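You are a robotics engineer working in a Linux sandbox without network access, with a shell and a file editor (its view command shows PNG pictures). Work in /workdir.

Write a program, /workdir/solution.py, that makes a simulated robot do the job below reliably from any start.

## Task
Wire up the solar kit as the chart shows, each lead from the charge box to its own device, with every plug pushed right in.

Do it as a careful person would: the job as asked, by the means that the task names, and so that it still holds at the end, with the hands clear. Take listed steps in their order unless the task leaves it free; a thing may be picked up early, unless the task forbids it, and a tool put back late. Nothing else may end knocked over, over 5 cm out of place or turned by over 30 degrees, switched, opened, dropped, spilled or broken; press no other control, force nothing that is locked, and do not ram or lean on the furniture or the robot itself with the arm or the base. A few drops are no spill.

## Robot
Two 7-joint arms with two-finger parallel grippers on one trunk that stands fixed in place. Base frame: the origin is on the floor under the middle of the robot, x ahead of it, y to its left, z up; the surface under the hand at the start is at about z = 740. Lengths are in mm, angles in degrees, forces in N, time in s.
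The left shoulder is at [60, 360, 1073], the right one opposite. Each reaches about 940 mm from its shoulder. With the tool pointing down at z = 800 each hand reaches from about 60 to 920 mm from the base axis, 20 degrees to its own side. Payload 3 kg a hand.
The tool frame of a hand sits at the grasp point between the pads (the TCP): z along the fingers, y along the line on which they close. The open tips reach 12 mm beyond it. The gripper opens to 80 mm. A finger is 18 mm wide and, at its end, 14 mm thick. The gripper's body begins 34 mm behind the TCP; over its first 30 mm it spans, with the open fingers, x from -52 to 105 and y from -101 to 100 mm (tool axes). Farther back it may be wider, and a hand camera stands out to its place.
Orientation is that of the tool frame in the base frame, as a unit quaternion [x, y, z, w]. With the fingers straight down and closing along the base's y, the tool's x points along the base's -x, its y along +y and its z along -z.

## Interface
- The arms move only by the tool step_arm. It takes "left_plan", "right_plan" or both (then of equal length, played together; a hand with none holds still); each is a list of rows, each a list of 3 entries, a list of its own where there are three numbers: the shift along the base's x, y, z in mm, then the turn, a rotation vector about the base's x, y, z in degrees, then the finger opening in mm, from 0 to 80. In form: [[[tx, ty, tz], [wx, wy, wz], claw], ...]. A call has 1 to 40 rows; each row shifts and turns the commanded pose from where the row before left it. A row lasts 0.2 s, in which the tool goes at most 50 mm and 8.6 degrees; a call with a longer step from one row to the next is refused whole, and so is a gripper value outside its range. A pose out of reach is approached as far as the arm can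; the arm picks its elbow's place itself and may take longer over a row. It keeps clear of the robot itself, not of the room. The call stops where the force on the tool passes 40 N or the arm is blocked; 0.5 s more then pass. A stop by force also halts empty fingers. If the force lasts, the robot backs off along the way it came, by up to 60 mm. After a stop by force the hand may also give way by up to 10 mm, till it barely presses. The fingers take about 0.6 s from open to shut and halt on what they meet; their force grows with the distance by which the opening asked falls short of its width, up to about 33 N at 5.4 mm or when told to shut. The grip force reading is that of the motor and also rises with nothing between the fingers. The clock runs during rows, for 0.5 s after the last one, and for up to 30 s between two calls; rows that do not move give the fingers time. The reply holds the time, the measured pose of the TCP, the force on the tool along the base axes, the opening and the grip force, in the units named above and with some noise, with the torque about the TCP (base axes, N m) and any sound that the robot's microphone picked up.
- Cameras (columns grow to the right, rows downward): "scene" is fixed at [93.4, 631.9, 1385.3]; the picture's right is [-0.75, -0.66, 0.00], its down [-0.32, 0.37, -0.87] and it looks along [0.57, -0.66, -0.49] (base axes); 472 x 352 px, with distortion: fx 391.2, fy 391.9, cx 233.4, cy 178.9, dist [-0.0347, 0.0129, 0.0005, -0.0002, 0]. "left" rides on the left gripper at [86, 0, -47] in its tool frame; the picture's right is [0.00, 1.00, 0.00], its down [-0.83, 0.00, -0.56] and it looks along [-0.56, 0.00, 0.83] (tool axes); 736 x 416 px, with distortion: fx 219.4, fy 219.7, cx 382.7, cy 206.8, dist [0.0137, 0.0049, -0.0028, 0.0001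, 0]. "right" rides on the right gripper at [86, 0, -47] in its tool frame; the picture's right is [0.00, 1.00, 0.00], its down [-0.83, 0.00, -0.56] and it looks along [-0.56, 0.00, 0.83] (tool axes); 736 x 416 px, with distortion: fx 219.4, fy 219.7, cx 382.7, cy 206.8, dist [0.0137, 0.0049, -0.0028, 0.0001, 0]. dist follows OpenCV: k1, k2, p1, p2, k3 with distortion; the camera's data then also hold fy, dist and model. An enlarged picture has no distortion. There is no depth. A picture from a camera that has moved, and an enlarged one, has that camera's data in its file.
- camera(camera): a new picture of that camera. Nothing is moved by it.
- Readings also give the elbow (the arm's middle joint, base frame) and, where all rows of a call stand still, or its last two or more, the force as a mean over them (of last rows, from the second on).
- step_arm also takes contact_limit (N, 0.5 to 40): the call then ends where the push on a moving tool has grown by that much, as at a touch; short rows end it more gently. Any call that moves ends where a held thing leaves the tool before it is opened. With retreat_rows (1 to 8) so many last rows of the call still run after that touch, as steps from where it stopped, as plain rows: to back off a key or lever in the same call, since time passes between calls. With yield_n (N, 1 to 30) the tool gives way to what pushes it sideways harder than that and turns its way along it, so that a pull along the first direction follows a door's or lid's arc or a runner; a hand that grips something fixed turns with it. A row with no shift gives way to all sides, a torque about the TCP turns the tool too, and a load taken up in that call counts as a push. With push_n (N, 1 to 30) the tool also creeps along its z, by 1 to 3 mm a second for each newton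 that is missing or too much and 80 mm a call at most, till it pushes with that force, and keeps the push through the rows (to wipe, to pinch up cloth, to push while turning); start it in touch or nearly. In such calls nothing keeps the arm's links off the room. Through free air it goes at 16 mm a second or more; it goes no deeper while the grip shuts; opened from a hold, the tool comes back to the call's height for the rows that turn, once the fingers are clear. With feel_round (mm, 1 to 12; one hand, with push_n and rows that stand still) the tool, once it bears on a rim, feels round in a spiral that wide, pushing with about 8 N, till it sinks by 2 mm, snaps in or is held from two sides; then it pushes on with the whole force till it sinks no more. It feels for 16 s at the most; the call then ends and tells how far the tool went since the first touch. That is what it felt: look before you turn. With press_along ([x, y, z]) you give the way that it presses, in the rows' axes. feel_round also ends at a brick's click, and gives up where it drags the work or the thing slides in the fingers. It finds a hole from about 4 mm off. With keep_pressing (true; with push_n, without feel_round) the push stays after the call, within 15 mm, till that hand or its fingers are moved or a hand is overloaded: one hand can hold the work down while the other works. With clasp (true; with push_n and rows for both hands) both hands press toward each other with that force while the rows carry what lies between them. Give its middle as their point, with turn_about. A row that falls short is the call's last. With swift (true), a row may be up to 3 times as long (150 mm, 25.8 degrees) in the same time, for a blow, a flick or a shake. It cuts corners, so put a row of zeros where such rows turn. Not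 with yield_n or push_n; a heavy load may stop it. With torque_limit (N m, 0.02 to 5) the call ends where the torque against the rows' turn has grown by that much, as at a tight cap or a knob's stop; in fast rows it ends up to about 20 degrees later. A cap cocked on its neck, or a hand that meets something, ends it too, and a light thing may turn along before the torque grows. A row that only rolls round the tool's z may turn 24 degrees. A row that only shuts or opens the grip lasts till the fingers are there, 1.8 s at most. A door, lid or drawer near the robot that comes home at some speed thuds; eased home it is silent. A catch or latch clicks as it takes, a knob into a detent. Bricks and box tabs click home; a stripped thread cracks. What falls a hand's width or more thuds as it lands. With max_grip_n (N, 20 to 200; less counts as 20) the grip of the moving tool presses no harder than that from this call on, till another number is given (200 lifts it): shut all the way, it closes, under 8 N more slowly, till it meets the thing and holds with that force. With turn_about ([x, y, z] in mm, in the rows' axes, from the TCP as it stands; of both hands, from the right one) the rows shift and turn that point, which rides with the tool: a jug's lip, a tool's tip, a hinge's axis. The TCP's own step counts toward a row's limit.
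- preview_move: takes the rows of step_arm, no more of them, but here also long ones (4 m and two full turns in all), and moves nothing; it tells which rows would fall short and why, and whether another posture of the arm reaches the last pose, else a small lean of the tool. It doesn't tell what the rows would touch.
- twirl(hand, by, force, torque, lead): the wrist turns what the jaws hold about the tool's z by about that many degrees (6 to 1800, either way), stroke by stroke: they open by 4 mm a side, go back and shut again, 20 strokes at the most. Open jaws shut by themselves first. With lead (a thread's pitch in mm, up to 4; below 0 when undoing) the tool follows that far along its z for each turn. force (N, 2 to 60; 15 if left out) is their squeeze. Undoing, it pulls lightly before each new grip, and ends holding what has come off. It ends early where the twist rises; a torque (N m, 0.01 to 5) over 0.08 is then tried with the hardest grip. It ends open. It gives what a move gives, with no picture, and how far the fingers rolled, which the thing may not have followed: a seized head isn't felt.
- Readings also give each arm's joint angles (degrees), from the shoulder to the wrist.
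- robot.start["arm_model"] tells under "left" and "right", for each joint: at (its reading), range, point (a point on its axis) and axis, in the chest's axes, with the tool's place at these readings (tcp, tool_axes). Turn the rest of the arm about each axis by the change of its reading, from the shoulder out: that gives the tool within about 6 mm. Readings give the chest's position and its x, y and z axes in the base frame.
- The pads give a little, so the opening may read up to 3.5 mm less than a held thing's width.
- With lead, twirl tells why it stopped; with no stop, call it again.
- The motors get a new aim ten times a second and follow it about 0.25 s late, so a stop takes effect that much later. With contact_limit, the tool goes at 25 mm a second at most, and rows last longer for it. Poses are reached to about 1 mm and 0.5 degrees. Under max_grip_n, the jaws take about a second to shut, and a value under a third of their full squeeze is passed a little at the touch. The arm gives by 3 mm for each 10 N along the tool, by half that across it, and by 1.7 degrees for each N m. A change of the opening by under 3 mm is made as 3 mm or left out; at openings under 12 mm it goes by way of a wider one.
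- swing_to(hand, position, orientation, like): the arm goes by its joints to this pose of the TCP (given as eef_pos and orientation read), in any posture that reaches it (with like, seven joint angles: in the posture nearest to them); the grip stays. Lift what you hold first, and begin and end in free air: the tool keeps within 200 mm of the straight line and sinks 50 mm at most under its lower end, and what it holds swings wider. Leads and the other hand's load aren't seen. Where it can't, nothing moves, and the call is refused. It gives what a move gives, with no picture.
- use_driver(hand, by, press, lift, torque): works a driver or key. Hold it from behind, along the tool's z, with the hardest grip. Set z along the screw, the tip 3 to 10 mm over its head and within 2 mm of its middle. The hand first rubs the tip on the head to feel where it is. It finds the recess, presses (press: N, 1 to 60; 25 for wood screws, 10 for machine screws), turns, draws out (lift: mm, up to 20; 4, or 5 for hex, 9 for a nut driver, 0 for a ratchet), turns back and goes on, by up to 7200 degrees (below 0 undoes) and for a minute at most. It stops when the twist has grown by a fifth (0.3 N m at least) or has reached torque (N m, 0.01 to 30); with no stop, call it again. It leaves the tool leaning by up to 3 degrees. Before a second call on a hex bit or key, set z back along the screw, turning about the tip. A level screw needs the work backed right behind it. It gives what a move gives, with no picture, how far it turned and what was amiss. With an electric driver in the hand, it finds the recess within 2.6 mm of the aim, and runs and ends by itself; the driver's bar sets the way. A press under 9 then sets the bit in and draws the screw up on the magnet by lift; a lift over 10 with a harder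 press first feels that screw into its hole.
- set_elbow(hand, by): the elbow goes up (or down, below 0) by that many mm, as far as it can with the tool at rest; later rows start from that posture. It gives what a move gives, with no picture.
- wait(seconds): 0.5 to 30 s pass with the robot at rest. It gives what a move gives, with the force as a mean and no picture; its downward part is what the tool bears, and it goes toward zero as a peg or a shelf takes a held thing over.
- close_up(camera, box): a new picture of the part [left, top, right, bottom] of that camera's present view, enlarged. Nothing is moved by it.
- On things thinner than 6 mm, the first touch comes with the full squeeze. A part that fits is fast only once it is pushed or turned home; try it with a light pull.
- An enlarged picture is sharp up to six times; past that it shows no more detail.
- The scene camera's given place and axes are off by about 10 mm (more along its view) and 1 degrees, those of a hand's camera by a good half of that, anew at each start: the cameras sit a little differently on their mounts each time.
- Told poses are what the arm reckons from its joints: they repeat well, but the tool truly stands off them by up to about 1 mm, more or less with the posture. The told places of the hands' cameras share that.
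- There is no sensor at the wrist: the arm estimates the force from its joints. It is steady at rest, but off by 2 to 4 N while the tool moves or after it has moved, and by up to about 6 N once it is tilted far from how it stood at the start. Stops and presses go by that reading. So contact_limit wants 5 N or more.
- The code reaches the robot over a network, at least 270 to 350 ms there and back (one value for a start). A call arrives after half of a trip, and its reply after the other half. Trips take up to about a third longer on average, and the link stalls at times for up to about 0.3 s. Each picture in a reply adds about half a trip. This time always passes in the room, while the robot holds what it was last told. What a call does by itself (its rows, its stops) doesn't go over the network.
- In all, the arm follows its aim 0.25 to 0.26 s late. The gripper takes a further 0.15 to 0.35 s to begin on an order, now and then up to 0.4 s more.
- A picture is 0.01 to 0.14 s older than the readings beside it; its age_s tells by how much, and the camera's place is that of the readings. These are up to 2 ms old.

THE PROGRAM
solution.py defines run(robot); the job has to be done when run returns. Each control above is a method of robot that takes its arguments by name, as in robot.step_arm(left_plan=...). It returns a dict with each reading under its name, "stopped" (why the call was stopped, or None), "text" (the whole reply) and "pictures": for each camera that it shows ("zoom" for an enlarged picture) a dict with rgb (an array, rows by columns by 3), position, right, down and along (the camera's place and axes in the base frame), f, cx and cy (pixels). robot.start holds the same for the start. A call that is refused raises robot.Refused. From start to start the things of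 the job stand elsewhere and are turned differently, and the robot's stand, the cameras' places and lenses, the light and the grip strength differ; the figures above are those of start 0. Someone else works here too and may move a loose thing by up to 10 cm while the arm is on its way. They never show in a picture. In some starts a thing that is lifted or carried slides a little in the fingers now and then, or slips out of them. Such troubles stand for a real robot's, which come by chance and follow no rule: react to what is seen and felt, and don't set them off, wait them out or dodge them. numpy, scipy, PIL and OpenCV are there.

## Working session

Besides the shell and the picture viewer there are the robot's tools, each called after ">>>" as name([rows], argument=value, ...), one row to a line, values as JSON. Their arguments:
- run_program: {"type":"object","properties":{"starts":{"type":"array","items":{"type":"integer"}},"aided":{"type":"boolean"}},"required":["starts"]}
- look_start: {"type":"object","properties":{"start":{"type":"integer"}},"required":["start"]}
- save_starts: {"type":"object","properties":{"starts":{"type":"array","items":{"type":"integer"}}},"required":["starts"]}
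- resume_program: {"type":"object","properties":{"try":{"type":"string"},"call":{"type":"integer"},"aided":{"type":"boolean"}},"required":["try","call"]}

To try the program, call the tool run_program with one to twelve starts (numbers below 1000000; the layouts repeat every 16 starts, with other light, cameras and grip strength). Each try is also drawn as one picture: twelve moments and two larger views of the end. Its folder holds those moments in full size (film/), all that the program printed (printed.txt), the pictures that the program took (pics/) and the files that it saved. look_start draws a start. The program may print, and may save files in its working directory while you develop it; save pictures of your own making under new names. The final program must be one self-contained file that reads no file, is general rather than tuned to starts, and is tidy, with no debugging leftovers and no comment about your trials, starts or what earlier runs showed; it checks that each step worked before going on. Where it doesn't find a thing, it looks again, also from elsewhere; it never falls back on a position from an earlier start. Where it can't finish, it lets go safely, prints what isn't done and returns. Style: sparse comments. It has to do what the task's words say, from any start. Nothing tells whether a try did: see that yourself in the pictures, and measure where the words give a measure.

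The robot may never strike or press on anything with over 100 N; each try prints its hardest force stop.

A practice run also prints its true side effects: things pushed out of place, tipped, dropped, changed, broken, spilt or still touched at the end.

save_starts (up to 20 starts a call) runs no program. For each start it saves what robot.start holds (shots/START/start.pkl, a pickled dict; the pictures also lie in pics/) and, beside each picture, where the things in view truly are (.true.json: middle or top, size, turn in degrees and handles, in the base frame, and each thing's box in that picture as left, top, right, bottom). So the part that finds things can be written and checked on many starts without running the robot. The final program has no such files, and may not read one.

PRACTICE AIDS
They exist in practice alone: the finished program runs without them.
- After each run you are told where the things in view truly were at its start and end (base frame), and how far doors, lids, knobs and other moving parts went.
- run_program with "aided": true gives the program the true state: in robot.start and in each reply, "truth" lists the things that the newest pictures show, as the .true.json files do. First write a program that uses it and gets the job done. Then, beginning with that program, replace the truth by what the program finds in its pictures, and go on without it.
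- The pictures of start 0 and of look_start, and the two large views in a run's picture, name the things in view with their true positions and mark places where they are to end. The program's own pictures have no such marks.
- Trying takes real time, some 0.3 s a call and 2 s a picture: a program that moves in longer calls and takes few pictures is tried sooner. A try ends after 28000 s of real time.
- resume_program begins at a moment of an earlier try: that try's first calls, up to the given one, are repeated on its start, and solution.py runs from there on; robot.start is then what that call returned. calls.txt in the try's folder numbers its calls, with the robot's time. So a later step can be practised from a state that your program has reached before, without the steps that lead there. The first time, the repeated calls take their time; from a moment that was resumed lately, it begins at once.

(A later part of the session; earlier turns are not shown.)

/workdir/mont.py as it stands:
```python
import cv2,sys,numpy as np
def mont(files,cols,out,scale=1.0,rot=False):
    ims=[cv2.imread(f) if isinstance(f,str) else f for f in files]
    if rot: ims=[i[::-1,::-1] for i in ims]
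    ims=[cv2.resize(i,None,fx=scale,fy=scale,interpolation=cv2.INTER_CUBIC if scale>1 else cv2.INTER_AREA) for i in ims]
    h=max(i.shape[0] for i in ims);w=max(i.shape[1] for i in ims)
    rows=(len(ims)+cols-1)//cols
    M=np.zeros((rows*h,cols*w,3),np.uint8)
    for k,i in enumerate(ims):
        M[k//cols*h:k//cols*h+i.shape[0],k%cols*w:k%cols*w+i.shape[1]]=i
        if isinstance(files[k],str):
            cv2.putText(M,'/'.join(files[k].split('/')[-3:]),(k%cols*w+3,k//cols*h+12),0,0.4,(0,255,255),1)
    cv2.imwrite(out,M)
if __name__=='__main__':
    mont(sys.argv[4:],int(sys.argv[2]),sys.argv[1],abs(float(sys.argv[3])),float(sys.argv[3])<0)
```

>>> run_program(starts=[429,425,434,436,437,438,439,440,443,444,445,446])

```text
start 429: the program ran to its end; ended at 1263 s after 467 calls; force stops 0; side effects: none; picture: runs/047_start429/film.png
truly, at the start (base frame, mm): yellow lead middle [512.0, -400.0, 743.0]; yellow plug middle [542.0, -247.0, 747.0], turned -18.0 degrees; yellow plug middle [575.0, -257.0, 747.0], turned -18.0 degrees; red lead middle [654.0, 200.0, 743.0]; red plug middle [685.0, 47.0, 747.0], turned -162.0 degrees; red plug middle [718.0, 58.0, 747.0], turned -162.0 degrees; white lead middle [663.0, -211.0, 743.0]; white plug middle [683.0, -57.0, 747.0], turned -14.0 degrees; white plug middle [716.0, -65.0, 747.0], turned -14.0 degrees; green lead middle [504.0, 128.0, 743.0]; green plug middle [509.0, -28.0, 747.0], turned -172.0 degrees; green plug middle [543.0, -23.0, 747.0], turned -172.0 degrees; black lead middle [598.0, 125.0, 742.0]; black plug middle [579.0, -30.0, 746.0], turned 180.0 degrees; black plug middle [613.0, -30.0, 746.0], turned 180.0 degrees; blue lead middle [601.0, -269.0, 743.0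]
truly, at the end (base frame, mm): yellow lead middle [635.0, 156.0, 762.0]; yellow plug middle [754.0, 330.0, 792.0], turned -90.0 degrees; yellow plug middle [755.0, -20.0, 792.0], turned -90.0 degrees; red lead middle [613.0, 119.0, 758.0]; red plug middle [755.0, 20.0, 792.0], turned -90.0 degrees; red plug middle [755.0, 225.0, 792.0], turned -90.0 degrees; white lead middle [618.0, 17.0, 767.0]; white plug middle [755.0, -60.0, 792.0], turned -162.0 degrees; white plug middle [754.0, 120.0, 791.0], turned -90.0 degrees; green lead middle [610.0, -198.0, 759.0]; green plug middle [755.0, -275.0, 792.0], turned -90.0 degrees; green plug middle [755.0, -100.0, 792.0], turned -90.0 degrees; black lead middle [614.0, -291.0, 755.0]; black plug middle [754.0, -385.0, 791.0], turned -90.0 degrees; black plug middle [754.0, -180.0, 792.0], turned -90.0 degrees; blue lead middle [639.0, -328.0, 763.0]
all six leads are plugged in

start 425: the program ran to its end; ended at 1177 s after 453 calls; force stops 0; side effects: none; picture: runs/047_start425/film.png
truly, at the start (base frame, mm): yellow lead middle [415.0, -226.0, 743.0]; yellow plug middle [455.0, -75.0, 747.0], turned -21.0 degrees; yellow plug middle [487.0, -88.0, 747.0], turned -21.0 degrees; red lead middle [652.0, 234.0, 743.0]; red plug middle [633.0, 80.0, 747.0], turned 179.0 degrees; red plug middle [667.0, 79.0, 747.0], turned 179.0 degrees; white lead middle [681.0, -272.0, 743.0]; white plug middle [647.0, -120.0, 747.0], turned 7.0 degrees; white plug middle [680.0, -116.0, 747.0], turned 7.0 degrees; green lead middle [450.0, 197.0, 743.0]; green plug middle [449.0, 40.0, 747.0], turned -174.0 degrees; green plug middle [483.0, 46.0, 747.0], turned -173.0 degrees; black lead middle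 [516.0, 209.0, 743.0]; black plug middle [560.0, 60.0, 746.0], turned -157.0 degrees; black plug middle [591.0, 73.0, 746.0], turned -156.0 degrees; blue lead middle [531.0, -160.0, 742.0]
truly, at the end (base frame, mm): yellow lead middle [584.0, 254.0, 763.0]; yellow plug middle [705.0, 430.0, 792.0], turned -90.0 degrees; yellow plug middle [705.0, 80.0, 792.0], turned -90.0 degrees; red lead middle [563.0, 225.0, 758.0]; red plug middle [705.0, 120.0, 792.0], turned -90.0 degrees; red plug middle [705.0, 325.0, 792.0], turned -90.0 degrees; white lead middle [562.0, 139.0, 758.0]; white plug middle [705.0, 220.0, 792.0], turned -90.0 degrees; white plug middle [705.0, 40.0, 792.0], turned -90.0 degrees; green lead middle [561.0, -98.0, 757.0]; green plug middle [705.0, -175.0, 792.0], turned -90.0 degrees; green plug middle [705.0, 0.0, 792.0], turned -90.0 degrees; black lead middle [573.0, -208.0, 758.0]; black plug middle [704.0, -80.0, 792.0], turned -90.0 degrees; black plug middle [704.0, -285.0, 791.0], turned -89.0 degrees; blue lead middle [592.0, -221.0, 757.0]
all six leads are plugged in

start 434: the program ran to its end; ended at 1248 s after 453 calls; force stops 0; side effects: none; picture: runs/047_start434/film.png
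truly, at the start (base frame, mm): yellow lead middle [627.0, -221.0, 745.0]; yellow plug middle [526.0, -100.0, 747.0], turned 30.0 degrees; yellow plug middle [557.0, -85.0, 747.0], turned 28.0 degrees; red lead middle [655.0, 178.0, 743.0]; red plug middle [630.0, 30.0, 747.0], turned -175.0 degrees; red plug middle [665.0, 19.0, 747.0], turned -179.0 degrees; white lead middle [677.0, -185.0, 745.0]; white plug middle [701.0, -32.0, 747.0], turned -15.0 degrees; white plug middle [734.0, -40.0, 747.0], turned -18.0 degrees; green lead middle [545.0, 313.0, 743.0]; green plug middle [514.0, 157.0, 747.0], turned 172.0 degrees; green plug middle [550.0, 162.0, 747.0], turned -179.0 degrees; black lead middle [613.0, 285.0, 742.0]; black plug middle [606.0, 122.0, 746.0], turned -173.0 degrees; black plug middle [656.0, 144.0, 746.0], turned 174.0 degrees; blue lead middle [627.0, -225.0, 744.0]
truly, at the end (base frame, mm): yellow lead middle [635.0, 255.0, 762.0]; yellow plug middle [755.0, 430.0, 792.0], turned -90.0 degrees; yellow plug middle [755.0, 80.0, 792.0], turned -90.0 degrees; red lead middle [612.0, 218.0, 759.0]; red plug middle [755.0, 120.0, 792.0], turned -90.0 degrees; red plug middle [755.0, 325.0, 792.0], turned -90.0 degrees; white lead middle [617.0, 118.0, 766.0]; white plug middle [755.0, 40.0, 792.0], turned -106.0 degrees; white plug middle [755.0, 220.0, 792.0], turned -90.0 degrees; green lead middle [611.0, -100.0, 759.0]; green plug middle [755.0, -175.0, 792.0], turned -90.0 degrees; green plug middle [755.0, 0.0, 792.0], turned -91.0 degrees; black lead middle [613.0, -188.0, 757.0]; black plug middle [754.0, -285.0, 791.0], turned -90.0 degrees; black plug middle [754.0, -80.0, 792.0], turned -90.0 degrees; blue lead middle [655.0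, -220.0, 757.0]
could not lay aside the blue lead this time: the left hand was held up on its way
all six leads are plugged in

start 436: the program ran to its end; ended at 1230 s after 459 calls; force stops 0; side effects: none; picture: runs/047_start436/film.png
truly, at the start (base frame, mm): yellow lead middle [481.0, -238.0, 743.0]; yellow plug middle [524.0, -88.0, 747.0], turned -22.0 degrees; yellow plug middle [555.0, -101.0, 747.0], turned -22.0 degrees; red lead middle [717.0, 186.0, 743.0]; red plug middle [681.0, 35.0, 747.0], turned 173.0 degrees; red plug middle [715.0, 31.0, 747.0], turned 173.0 degrees; white lead middle [668.0, -262.0, 743.0]; white plug middle [678.0, -112.0, 747.0], turned 2.0 degrees; white plug middle [712.0, -110.0, 747.0], turned -13.0 degrees; green lead middle [487.0, 230.0, 743.0]; green plug middle [490.0, 74.0, 747.0], turned -173.0 degrees; green plug middle [523.0, 78.0, 747.0], turned -173.0 degrees; black lead middle [592.0, 183.0, 742.0]; black plug middle [602.0, 28.0, 746.0], turned -170.0 degrees; black plug middle [636.0, 34.0, 746.0], turned -170.0 degrees; blue lead middle [622.0, -227.0, 743.0]
truly, at the end (base frame, mm): yellow lead middle [636.0, 258.0, 760.0]; yellow plug middle [755.0, 430.0, 792.0], turned -90.0 degrees; yellow plug middle [755.0, 80.0, 792.0], turned -90.0 degrees; red lead middle [614.0, 217.0, 757.0]; red plug middle [755.0, 120.0, 792.0], turned -90.0 degrees; red plug middle [755.0, 325.0, 792.0], turned -90.0 degrees; white lead middle [633.0, 150.0, 759.0]; white plug middle [755.0, 40.0, 792.0], turned -90.0 degrees; white plug middle [755.0, 220.0, 792.0], turned -90.0 degrees; green lead middle [610.0, -99.0, 759.0]; green plug middle [754.0, -175.0, 792.0], turned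 -90.0 degrees; green plug middle [755.0, 0.0, 792.0], turned -90.0 degrees; black lead middle [613.0, -190.0, 757.0]; black plug middle [754.0, -285.0, 792.0], turned -90.0 degrees; black plug middle [754.0, -80.0, 792.0], turned -90.0 degrees; blue lead middle [654.0, -220.0, 757.0]
all six leads are plugged in

start 437: the program ran to its end; ended at 1405 s after 544 calls; force stops 0; side effects: none; picture: runs/047_start437/film.png
truly, at the start (base frame, mm): yellow lead middle [545.0, -424.0, 743.0]; yellow plug middle [548.0, -268.0, 747.0], turned -7.0 degrees; yellow plug middle [582.0, -272.0, 747.0], turned -7.0 degrees; red lead middle [720.0, 98.0, 742.0]; red plug middle [691.0, -44.0, 747.0], turned 153.0 degrees; red plug middle [722.0, -59.0, 747.0], turned 153.0 degrees; white lead middle [648.0, -348.0, 743.0]; white plug middle [682.0, -197.0, 747.0], turned -19.0 degrees; white plug middle [714.0, -208.0, 747.0], turned -19.0 degrees; green lead middle [541.0, 150.0, 743.0]; green plug middle [513.0, -3.0, 747.0], turned 176.0 degrees; green plug middle [547.0, -6.0, 747.0], turned 176.0 degrees; black lead middle [611.0, 114.0, 742.0]; black plug middle [608.0, -42.0, 746.0], turned -175.0 degrees; black plug middle [642.0, -39.0, 746.0], turned -175.0 degrees; blue lead middle [505.0, -244.0, 742.0]
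truly, at the end (base frame, mm): yellow lead middle [644.0, 151.0, 763.0]; yellow plug middle [755.0, -20.0, 792.0], turned -90.0 degrees; yellow plug middle [755.0, 330.0, 792.0], turned -90.0 degrees; red lead middle [616.0, 103.0, 758.0]; red plug middle [755.0, 20.0, 792.0], turned -90.0 degrees; red plug middle [755.0, 225.0, 792.0], turned -90.0 degrees; white lead middle [614.0, 19.0, 769.0]; white plug middle [755.0, -60.0, 792.0], turned -66.0 degrees; white plug middle [755.0, 120.0, 792.0], turned -90.0 degrees; green lead middle [610.0, -200.0, 759.0]; green plug middle [755.0, -275.0, 792.0], turned -90.0 degrees; green plug middle [755.0, -100.0, 792.0], turned -90.0 degrees; black lead middle [614.0, -291.0, 755.0]; black plug middle [754.0, -385.0, 792.0], turned -90.0 degrees; black plug middle [754.0, -180.0, 791.0], turned -90.0 degrees; blue lead middle [638.0, -322.0, 762.0]
could not plug in the green lead this time: the right hand was held up on its way
all six leads are plugged in

start 438: the program ran to its end; ended at 1160 s after 429 calls; force stops 0; side effects: none; picture: runs/047_start438/film.png
truly, at the start (base frame, mm): yellow lead middle [505.0, -307.0, 743.0]; yellow plug middle [541.0, -156.0, 747.0], turned -20.0 degrees; yellow plug middle [573.0, -168.0, 747.0], turned -20.0 degrees; red lead middle [654.0, 269.0, 743.0]; red plug middle [679.0, 117.0, 747.0], turned -167.0 degrees; red plug middle [713.0, 123.0, 747.0], turned -167.0 degrees; white lead middle [699.0, -264.0, 743.0]; white plug middle [661.0, -113.0, 747.0], turned 8.0 degrees; white plug middle [695.0, -109.0, 747.0], turned 8.0 degrees; green lead middle [517.0, 275.0, 743.0]; green plug middle [524.0, 120.0, 747.0], turned -171.0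 degrees; green plug middle [557.0, 125.0, 747.0], turned -171.0 degrees; black lead middle [600.0, 280.0, 743.0]; black plug middle [603.0, 124.0, 746.0], turned -175.0 degrees; black plug middle [636.0, 131.0, 746.0], turned -173.0 degrees; blue lead middle [635.0, -156.0, 742.0]
truly, at the end (base frame, mm): yellow lead middle [636.0, 261.0, 759.0]; yellow plug middle [755.0, 430.0, 792.0], turned -90.0 degrees; yellow plug middle [755.0, 80.0, 792.0], turned -90.0 degrees; red lead middle [634.0, 241.0, 758.0]; red plug middle [755.0, 325.0, 792.0], turned -90.0 degrees; red plug middle [755.0, 120.0, 792.0], turned -90.0 degrees; white lead middle [611.0, 140.0, 758.0]; white plug middle [755.0, 220.0, 792.0], turned -90.0 degrees; white plug middle [755.0, 40.0, 792.0], turned -90.0 degrees; green lead middle [610.0, -100.0, 759.0]; green plug middle [755.0, -175.0, 792.0], turned -90.0 degrees; green plug middle [755.0, 0.0, 792.0], turned -90.0 degrees; black lead middle [612.0, -190.0, 756.0]; black plug middle [754.0, -285.0, 792.0], turned -90.0 degrees; black plug middle [754.0, -80.0, 791.0], turned -90.0 degrees; blue lead middle [648.0, -207.0, 758.0]
all six leads are plugged in

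start 439: the program ran to its end; ended at 1401 s after 533 calls; force stops 0; side effects: none; picture: runs/047_start439/film.png
truly, at the start (base frame, mm): yellow lead middle [567.0, -163.0, 743.0]; yellow plug middle [528.0, -12.0, 747.0], turned 8.0 degrees; yellow plug middle [562.0, -7.0, 747.0], turned 8.0 degrees; red lead middle [718.0, 324.0, 743.0]; red plug middle [700.0, 169.0, 747.0], turned 180.0 degrees; red plug middle [734.0, 169.0, 747.0], turned 180.0 degrees; white lead middle [680.0, -125.0, 742.0]; white plug middle [683.0, 33.0, 747.0], turned -23.0 degrees; white plug middle [714.0, 19.0, 747.0], turned -23.0 degrees; green lead middle [484.0, 382.0, 743.0]; green plug middle [548.0, 240.0, 747.0], turned -149.0 degrees; green plug middle [577.0, 257.0, 747.0], turned -149.0 degrees; black lead middle [600.0, 269.0, 742.0]; black plug middle [587.0, 117.0, 746.0], turned -144.0 degrees; black plug middle [614.0, 137.0, 746.0], turned -144.0 degrees; blue lead middle [641.0, -199.0, 742.0]
truly, at the end (base frame, mm): yellow lead middle [634.0, 300.0, 765.0]; yellow plug middle [755.0, 480.0, 792.0], turned -90.0 degrees; yellow plug middle [755.0, 130.0, 792.0], turned -90.0 degrees; red lead middle [616.0, 265.0, 756.0]; red plug middle [755.0, 170.0, 792.0], turned -90.0 degrees; red plug middle [755.0, 375.0, 792.0], turned -90.0 degrees; white lead middle [617.0, 162.0, 772.0]; white plug middle [755.0, 90.0, 792.0], turned -113.0 degrees; white plug middle [755.0, 270.0, 792.0], turned -90.0 degrees; green lead middle [632.0, -67.0, 759.0]; green plug middle [755.0, 50.0, 792.0], turned -90.0 degrees; green plug middle [755.0, -125.0, 792.0], turned -90.0 degrees; black lead middle [633.0, -86.0, 761.0]; black plug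 middle [754.0, -30.0, 791.0], turned -90.0 degrees; black plug middle [754.0, -235.0, 792.0], turned -90.0 degrees; blue lead middle [640.0, -171.0, 761.0]
all six leads are plugged in

start 440: the program ran to its end; ended at 1198 s after 448 calls; force stops 0; side effects: none; picture: runs/047_start440/film.png
truly, at the start (base frame, mm): yellow lead middle [571.0, -315.0, 743.0]; yellow plug middle [495.0, -180.0, 747.0], turned 23.0 degrees; yellow plug middle [526.0, -166.0, 747.0], turned 23.0 degrees; red lead middle [623.0, 208.0, 744.0]; red plug middle [640.0, 52.0, 748.0], turned -171.0 degrees; red plug middle [668.0, 61.0, 747.0], turned -168.0 degrees; white lead middle [673.0, -329.0, 743.0]; white plug middle [630.0, -182.0, 747.0], turned 14.0 degrees; white plug middle [663.0, -173.0, 747.0], turned 14.0 degrees; green lead middle [542.0, 68.0, 744.0]; green plug middle [435.0, -46.0, 747.0], turned 143.0 degrees; green plug middle [463.0, -66.0, 747.0], turned 143.0 degrees; black lead middle [640.0, 135.0, 743.0]; black plug middle [625.0, -20.0, 746.0], turned -180.0 degrees; black plug middle [659.0, -19.0, 746.0], turned -179.0 degrees; blue lead middle [638.0, -240.0, 742.0]
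truly, at the end (base frame, mm): yellow lead middle [586.0, 207.0, 760.0]; yellow plug middle [705.0, 380.0, 792.0], turned -90.0 degrees; yellow plug middle [705.0, 30.0, 792.0], turned -90.0 degrees; red lead middle [570.0, 187.0, 771.0]; red plug middle [705.0, 70.0, 792.0], turned 90.0 degrees; red plug middle [705.0, 275.0, 792.0], turned 90.0 degrees; white lead middle [564.0, 96.0, 757.0]; white plug middle [704.0, 170.0, 792.0], turned -90.0 degrees; white plug middle [705.0, -10.0, 792.0], turned -90.0 degrees; green lead middle [579.0, -172.0, 761.0]; green plug middle [705.0, -50.0, 792.0], turned -90.0 degrees; green plug middle [705.0, -225.0, 792.0], turned -90.0 degrees; black lead middle [577.0, -271.0, 772.0]; black plug middle [704.0, -335.0, 792.0], turned 90.0 degrees; black plug middle [704.0, -130.0, 792.0], turned 90.0 degrees; blue lead middle [592.0, -271.0, 757.0]
all six leads are plugged in

start 443: the program ran to its end; ended at 1233 s after 455 calls; force stops 0; side effects: none; picture: runs/047_start443/film.png
truly, at the start (base frame, mm): yellow lead middle [544.0, -189.0, 743.0]; yellow plug middle [525.0, -34.0, 747.0], turned 0.0 degrees; yellow plug middle [559.0, -34.0, 747.0], turned 0.0 degrees; red lead middle [707.0, 237.0, 743.0]; red plug middle [683.0, 83.0, 747.0], turned 177.0 degrees; red plug middle [717.0, 82.0, 747.0], turned 177.0 degrees; white lead middle [720.0, -246.0, 743.0]; white plug middle [698.0, -92.0, 747.0], turned 1.0 degrees; white plug middle [733.0, -90.0, 747.0], turned 2.0 degrees; green lead middle [602.0, 292.0, 744.0]; green plug middle [524.0, 156.0, 747.0], turned 161.0 degrees; green plug middle [556.0, 144.0, 747.0], turned 164.0 degrees; black lead middle [593.0, 299.0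, 743.0]; black plug middle [617.0, 146.0, 746.0], turned -168.0 degrees; black plug middle [651.0, 155.0, 746.0], turned -168.0 degrees; blue lead middle [652.0, -93.0, 742.0]
truly, at the end (base frame, mm): yellow lead middle [637.0, 258.0, 760.0]; yellow plug middle [755.0, 430.0, 792.0], turned -90.0 degrees; yellow plug middle [755.0, 80.0, 792.0], turned -90.0 degrees; red lead middle [613.0, 226.0, 758.0]; red plug middle [755.0, 120.0, 792.0], turned -90.0 degrees; red plug middle [755.0, 325.0, 792.0], turned -90.0 degrees; white lead middle [612.0, 140.0, 758.0]; white plug middle [755.0, 220.0, 792.0], turned -90.0 degrees; white plug middle [755.0, 40.0, 792.0], turned -90.0 degrees; green lead middle [610.0, -101.0, 759.0]; green plug middle [755.0, -175.0, 792.0], turned -90.0 degrees; green plug middle [755.0, 0.0, 792.0], turned -90.0 degrees; black lead middle [614.0, -190.0, 755.0]; black plug middle [754.0, -285.0, 792.0], turned -90.0 degrees; black plug middle [754.0, -80.0, 791.0], turned -90.0 degrees; blue lead middle [639.0, -222.0, 762.0]
all six leads are plugged in

start 444: the program ran to its end; ended at 1386 s after 504 calls; force stops 0; side effects: none; picture: runs/047_start444/film.png
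truly, at the start (base frame, mm): yellow lead middle [590.0, -316.0, 745.0]; yellow plug middle [496.0, -193.0, 747.0], turned 24.0 degrees; yellow plug middle [526.0, -174.0, 747.0], turned 32.0 degrees; red lead middle [699.0, 202.0, 742.0]; red plug middle [679.0, 53.0, 747.0], turned 167.0 degrees; red plug middle [713.0, 45.0, 747.0], turned 167.0 degrees; white lead middle [653.0, -300.0, 743.0]; white plug middle [694.0, -150.0, 747.0], turned -22.0 degrees; white plug middle [726.0, -162.0, 747.0], turned -22.0 degrees; green lead middle [509.0, 69.0, 743.0]; green plug middle [506.0, -87.0, 747.0], turned -175.0 degrees; green plug middle [540.0, -84.0, 747.0], turned -175.0 degrees; black lead middle [636.0, 130.0, 742.0]; black plug middle [644.0, -19.0, 746.0], turned 176.0 degrees; black plug middle [678.0, -21.0, 746.0], turned 176.0 degrees; blue lead middle [541.0, -238.0, 742.0]
truly, at the end (base frame, mm): yellow lead middle [638.0, 154.0, 757.0]; yellow plug middle [755.0, 330.0, 792.0], turned -90.0 degrees; yellow plug middle [755.0, -20.0, 792.0], turned -90.0 degrees; red lead middle [614.0, 116.0, 756.0]; red plug middle [755.0, 20.0, 792.0], turned -90.0 degrees; red plug middle [754.0, 225.0, 791.0], turned -90.0 degrees; white lead middle [613.0, 44.0, 757.0]; white plug middle [755.0, 120.0, 792.0], turned -90.0 degrees; white plug middle [755.0, -60.0, 792.0], turned -90.0 degrees; green lead middle [611.0, -200.0, 759.0]; green plug middle [755.0, -275.0, 792.0], turned -90.0 degrees; green plug middle [755.0, -100.0, 792.0], turned -91.0 degrees; black lead middle [617.0, -308.0, 756.0]; black plug middle [754.0, -385.0, 792.0], turned -90.0 degrees; black plug middle [754.0, -180.0, 792.0], turned -90.0 degrees; blue lead middle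 [653.0, -325.0, 758.0]
could not draw out the red lead this time: the left hand was held up on its way
all six leads are plugged in

start 445: the program ran to its end; ended at 1333 s after 496 calls; force stops 0; side effects: none; picture: runs/047_start445/film.png
truly, at the start (base frame, mm): yellow lead middle [512.0, -400.0, 743.0]; yellow plug middle [542.0, -247.0, 747.0], turned -18.0 degrees; yellow plug middle [575.0, -257.0, 747.0], turned -18.0 degrees; red lead middle [654.0, 200.0, 743.0]; red plug middle [685.0, 47.0, 747.0], turned -162.0 degrees; red plug middle [718.0, 58.0, 747.0], turned -162.0 degrees; white lead middle [663.0, -211.0, 743.0]; white plug middle [683.0, -57.0, 747.0], turned -14.0 degrees; white plug middle [716.0, -65.0, 747.0], turned -14.0 degrees; green lead middle [504.0, 128.0, 743.0]; green plug middle [509.0, -28.0, 747.0], turned -172.0 degrees; green plug middle [543.0, -23.0, 747.0], turned -172.0 degrees; black lead middle [598.0, 125.0, 742.0]; black plug middle [579.0, -30.0, 746.0], turned 180.0 degrees; black plug middle [613.0, -30.0, 746.0], turned 180.0 degrees; blue lead middle [601.0, -269.0, 743.0]
truly, at the end (base frame, mm): yellow lead middle [636.0, 154.0, 758.0]; yellow plug middle [755.0, 330.0, 792.0], turned -90.0 degrees; yellow plug middle [755.0, -20.0, 792.0], turned -90.0 degrees; red lead middle [612.0, 124.0, 760.0]; red plug middle [755.0, 20.0, 792.0], turned -90.0 degrees; red plug middle [755.0, 225.0, 792.0], turned -90.0 degrees; white lead middle [623.0, 15.0, 766.0]; white plug middle [755.0, -60.0, 792.0], turned -101.0 degrees; white plug middle [755.0, 120.0, 792.0], turned -90.0 degrees; green lead middle [611.0, -200.0, 759.0]; green plug middle [755.0, -275.0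, 792.0], turned -90.0 degrees; green plug middle [755.0, -100.0, 792.0], turned -90.0 degrees; black lead middle [613.0, -287.0, 757.0]; black plug middle [754.0, -385.0, 792.0], turned -90.0 degrees; black plug middle [754.0, -180.0, 792.0], turned -90.0 degrees; blue lead middle [660.0, -335.0, 756.0]
all six leads are plugged in

start 446: the program ran to its end; ended at 1387 s after 530 calls; force stops 0; side effects: none; picture: runs/047_start446/film.png
truly, at the start (base frame, mm): yellow lead middle [578.0, -358.0, 743.0]; yellow plug middle [514.0, -215.0, 747.0], turned 17.0 degrees; yellow plug middle [546.0, -207.0, 747.0], turned 17.0 degrees; red lead middle [730.0, 122.0, 744.0]; red plug middle [698.0, -25.0, 747.0], turned 166.0 degrees; red plug middle [731.0, -34.0, 747.0], turned 166.0 degrees; white lead middle [692.0, -341.0, 743.0]; white plug middle [675.0, -186.0, 747.0], turned 0.0 degrees; white plug middle [709.0, -186.0, 747.0], turned 0.0 degrees; green lead middle [521.0, 26.0, 743.0]; green plug middle [532.0, -130.0, 747.0], turned -170.0 degrees; green plug middle [566.0, -124.0, 747.0], turned -170.0 degrees; black lead middle [682.0, 100.0, 742.0]; black plug middle [609.0, -38.0, 746.0], turned 158.0 degrees; black plug middle [641.0, -50.0, 746.0], turned 158.0 degrees; blue lead middle [542.0, -387.0, 743.0]
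truly, at the end (base frame, mm): yellow lead middle [634.0, 102.0, 764.0]; yellow plug middle [755.0, 280.0, 792.0], turned -90.0 degrees; yellow plug middle [755.0, -70.0, 792.0], turned -90.0 degrees; red lead middle [612.0, 60.0, 758.0]; red plug middle [755.0, -30.0, 792.0], turned -90.0 degrees; red plug middle [755.0, 175.0, 792.0], turned -90.0 degrees; white lead middle [616.0, -34.0, 769.0]; white plug middle [755.0, -110.0, 792.0], turned -109.0 degrees; white plug middle [755.0, 70.0, 792.0], turned -90.0 degrees; green lead middle [610.0, -250.0, 759.0]; green plug middle [755.0, -325.0, 792.0], turned -90.0 degrees; green plug middle [755.0, -150.0, 792.0], turned -90.0 degrees; black lead middle [613.0, -340.0, 756.0]; black plug middle [754.0, -435.0, 792.0], turned -90.0 degrees; black plug middle [754.0, -230.0, 791.0], turned -90.0 degrees; blue lead middle [638.0, -374.0, 766.0]
all six leads are plugged in
```

```bash
cd /workdir && R=$(ls runs | tail -1 | cut -d_ -f1); echo run $R; rm -f v/final.png; python3 t40.py "${R}_*"; cp v/final.png v/final_047.png; mkdir -p v/end047; for d in runs/${R}_*; do s=${d##*start}; python3 mont.py v/end047/$s.png 4 0.45 $(ls $d/pics/*_zoom.png | sort -t/ -k4 -n | tail -4); done; ls v/end047 | tr '\n' ' '
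```

```text
run 047
425.png 429.png 434.png 436.png 437.png 438.png 439.png 440.png 443.png 444.png 445.png 446.png 
```

```bash
cd /workdir; cmp solution.py old/solution_047.py && cmp solution.py runs/047_start446/solution.py && echo "final in place"; grep -nE "open\(|imread|imwrite|pickle|truth|dbg|DBG" solution.py; grep -n "#" solution.py; ls -la v/final_047.png
```

```text
final in place
242:# ---- the sockets ----
397:# ---- the leads ----
686:# ---- ways to get at a plug ----
881:# ---- the handling ----
1137:# ---- the job ----
1197:            # An arm whose views disagree takes the kit's place from the other one.
1280:            # From the far side, the other arm can hand a lead over by way of a spare lane.
-rw-r--r-- 1 agent agent 740798 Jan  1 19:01 v/final_047.png
```

View /workdir/v/final_047.png

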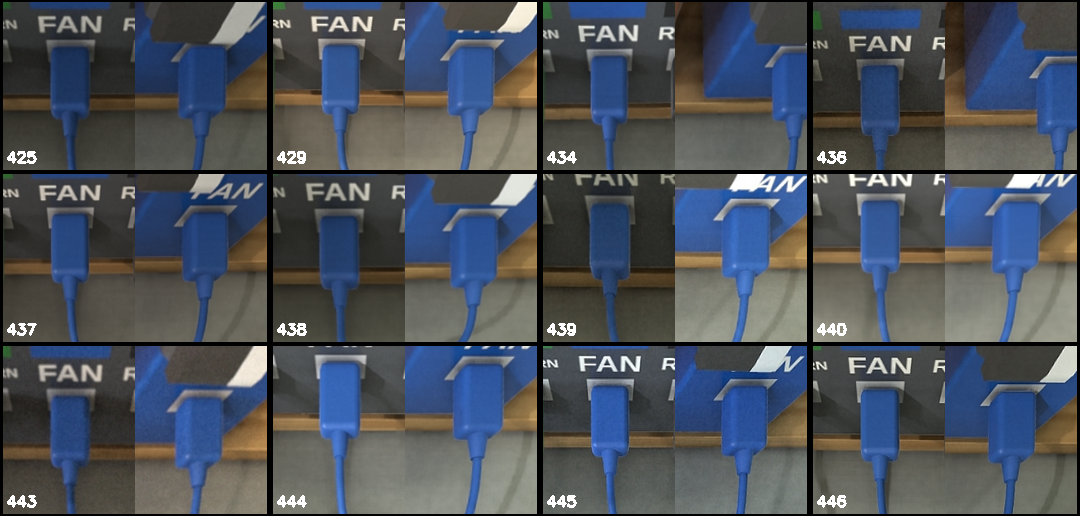

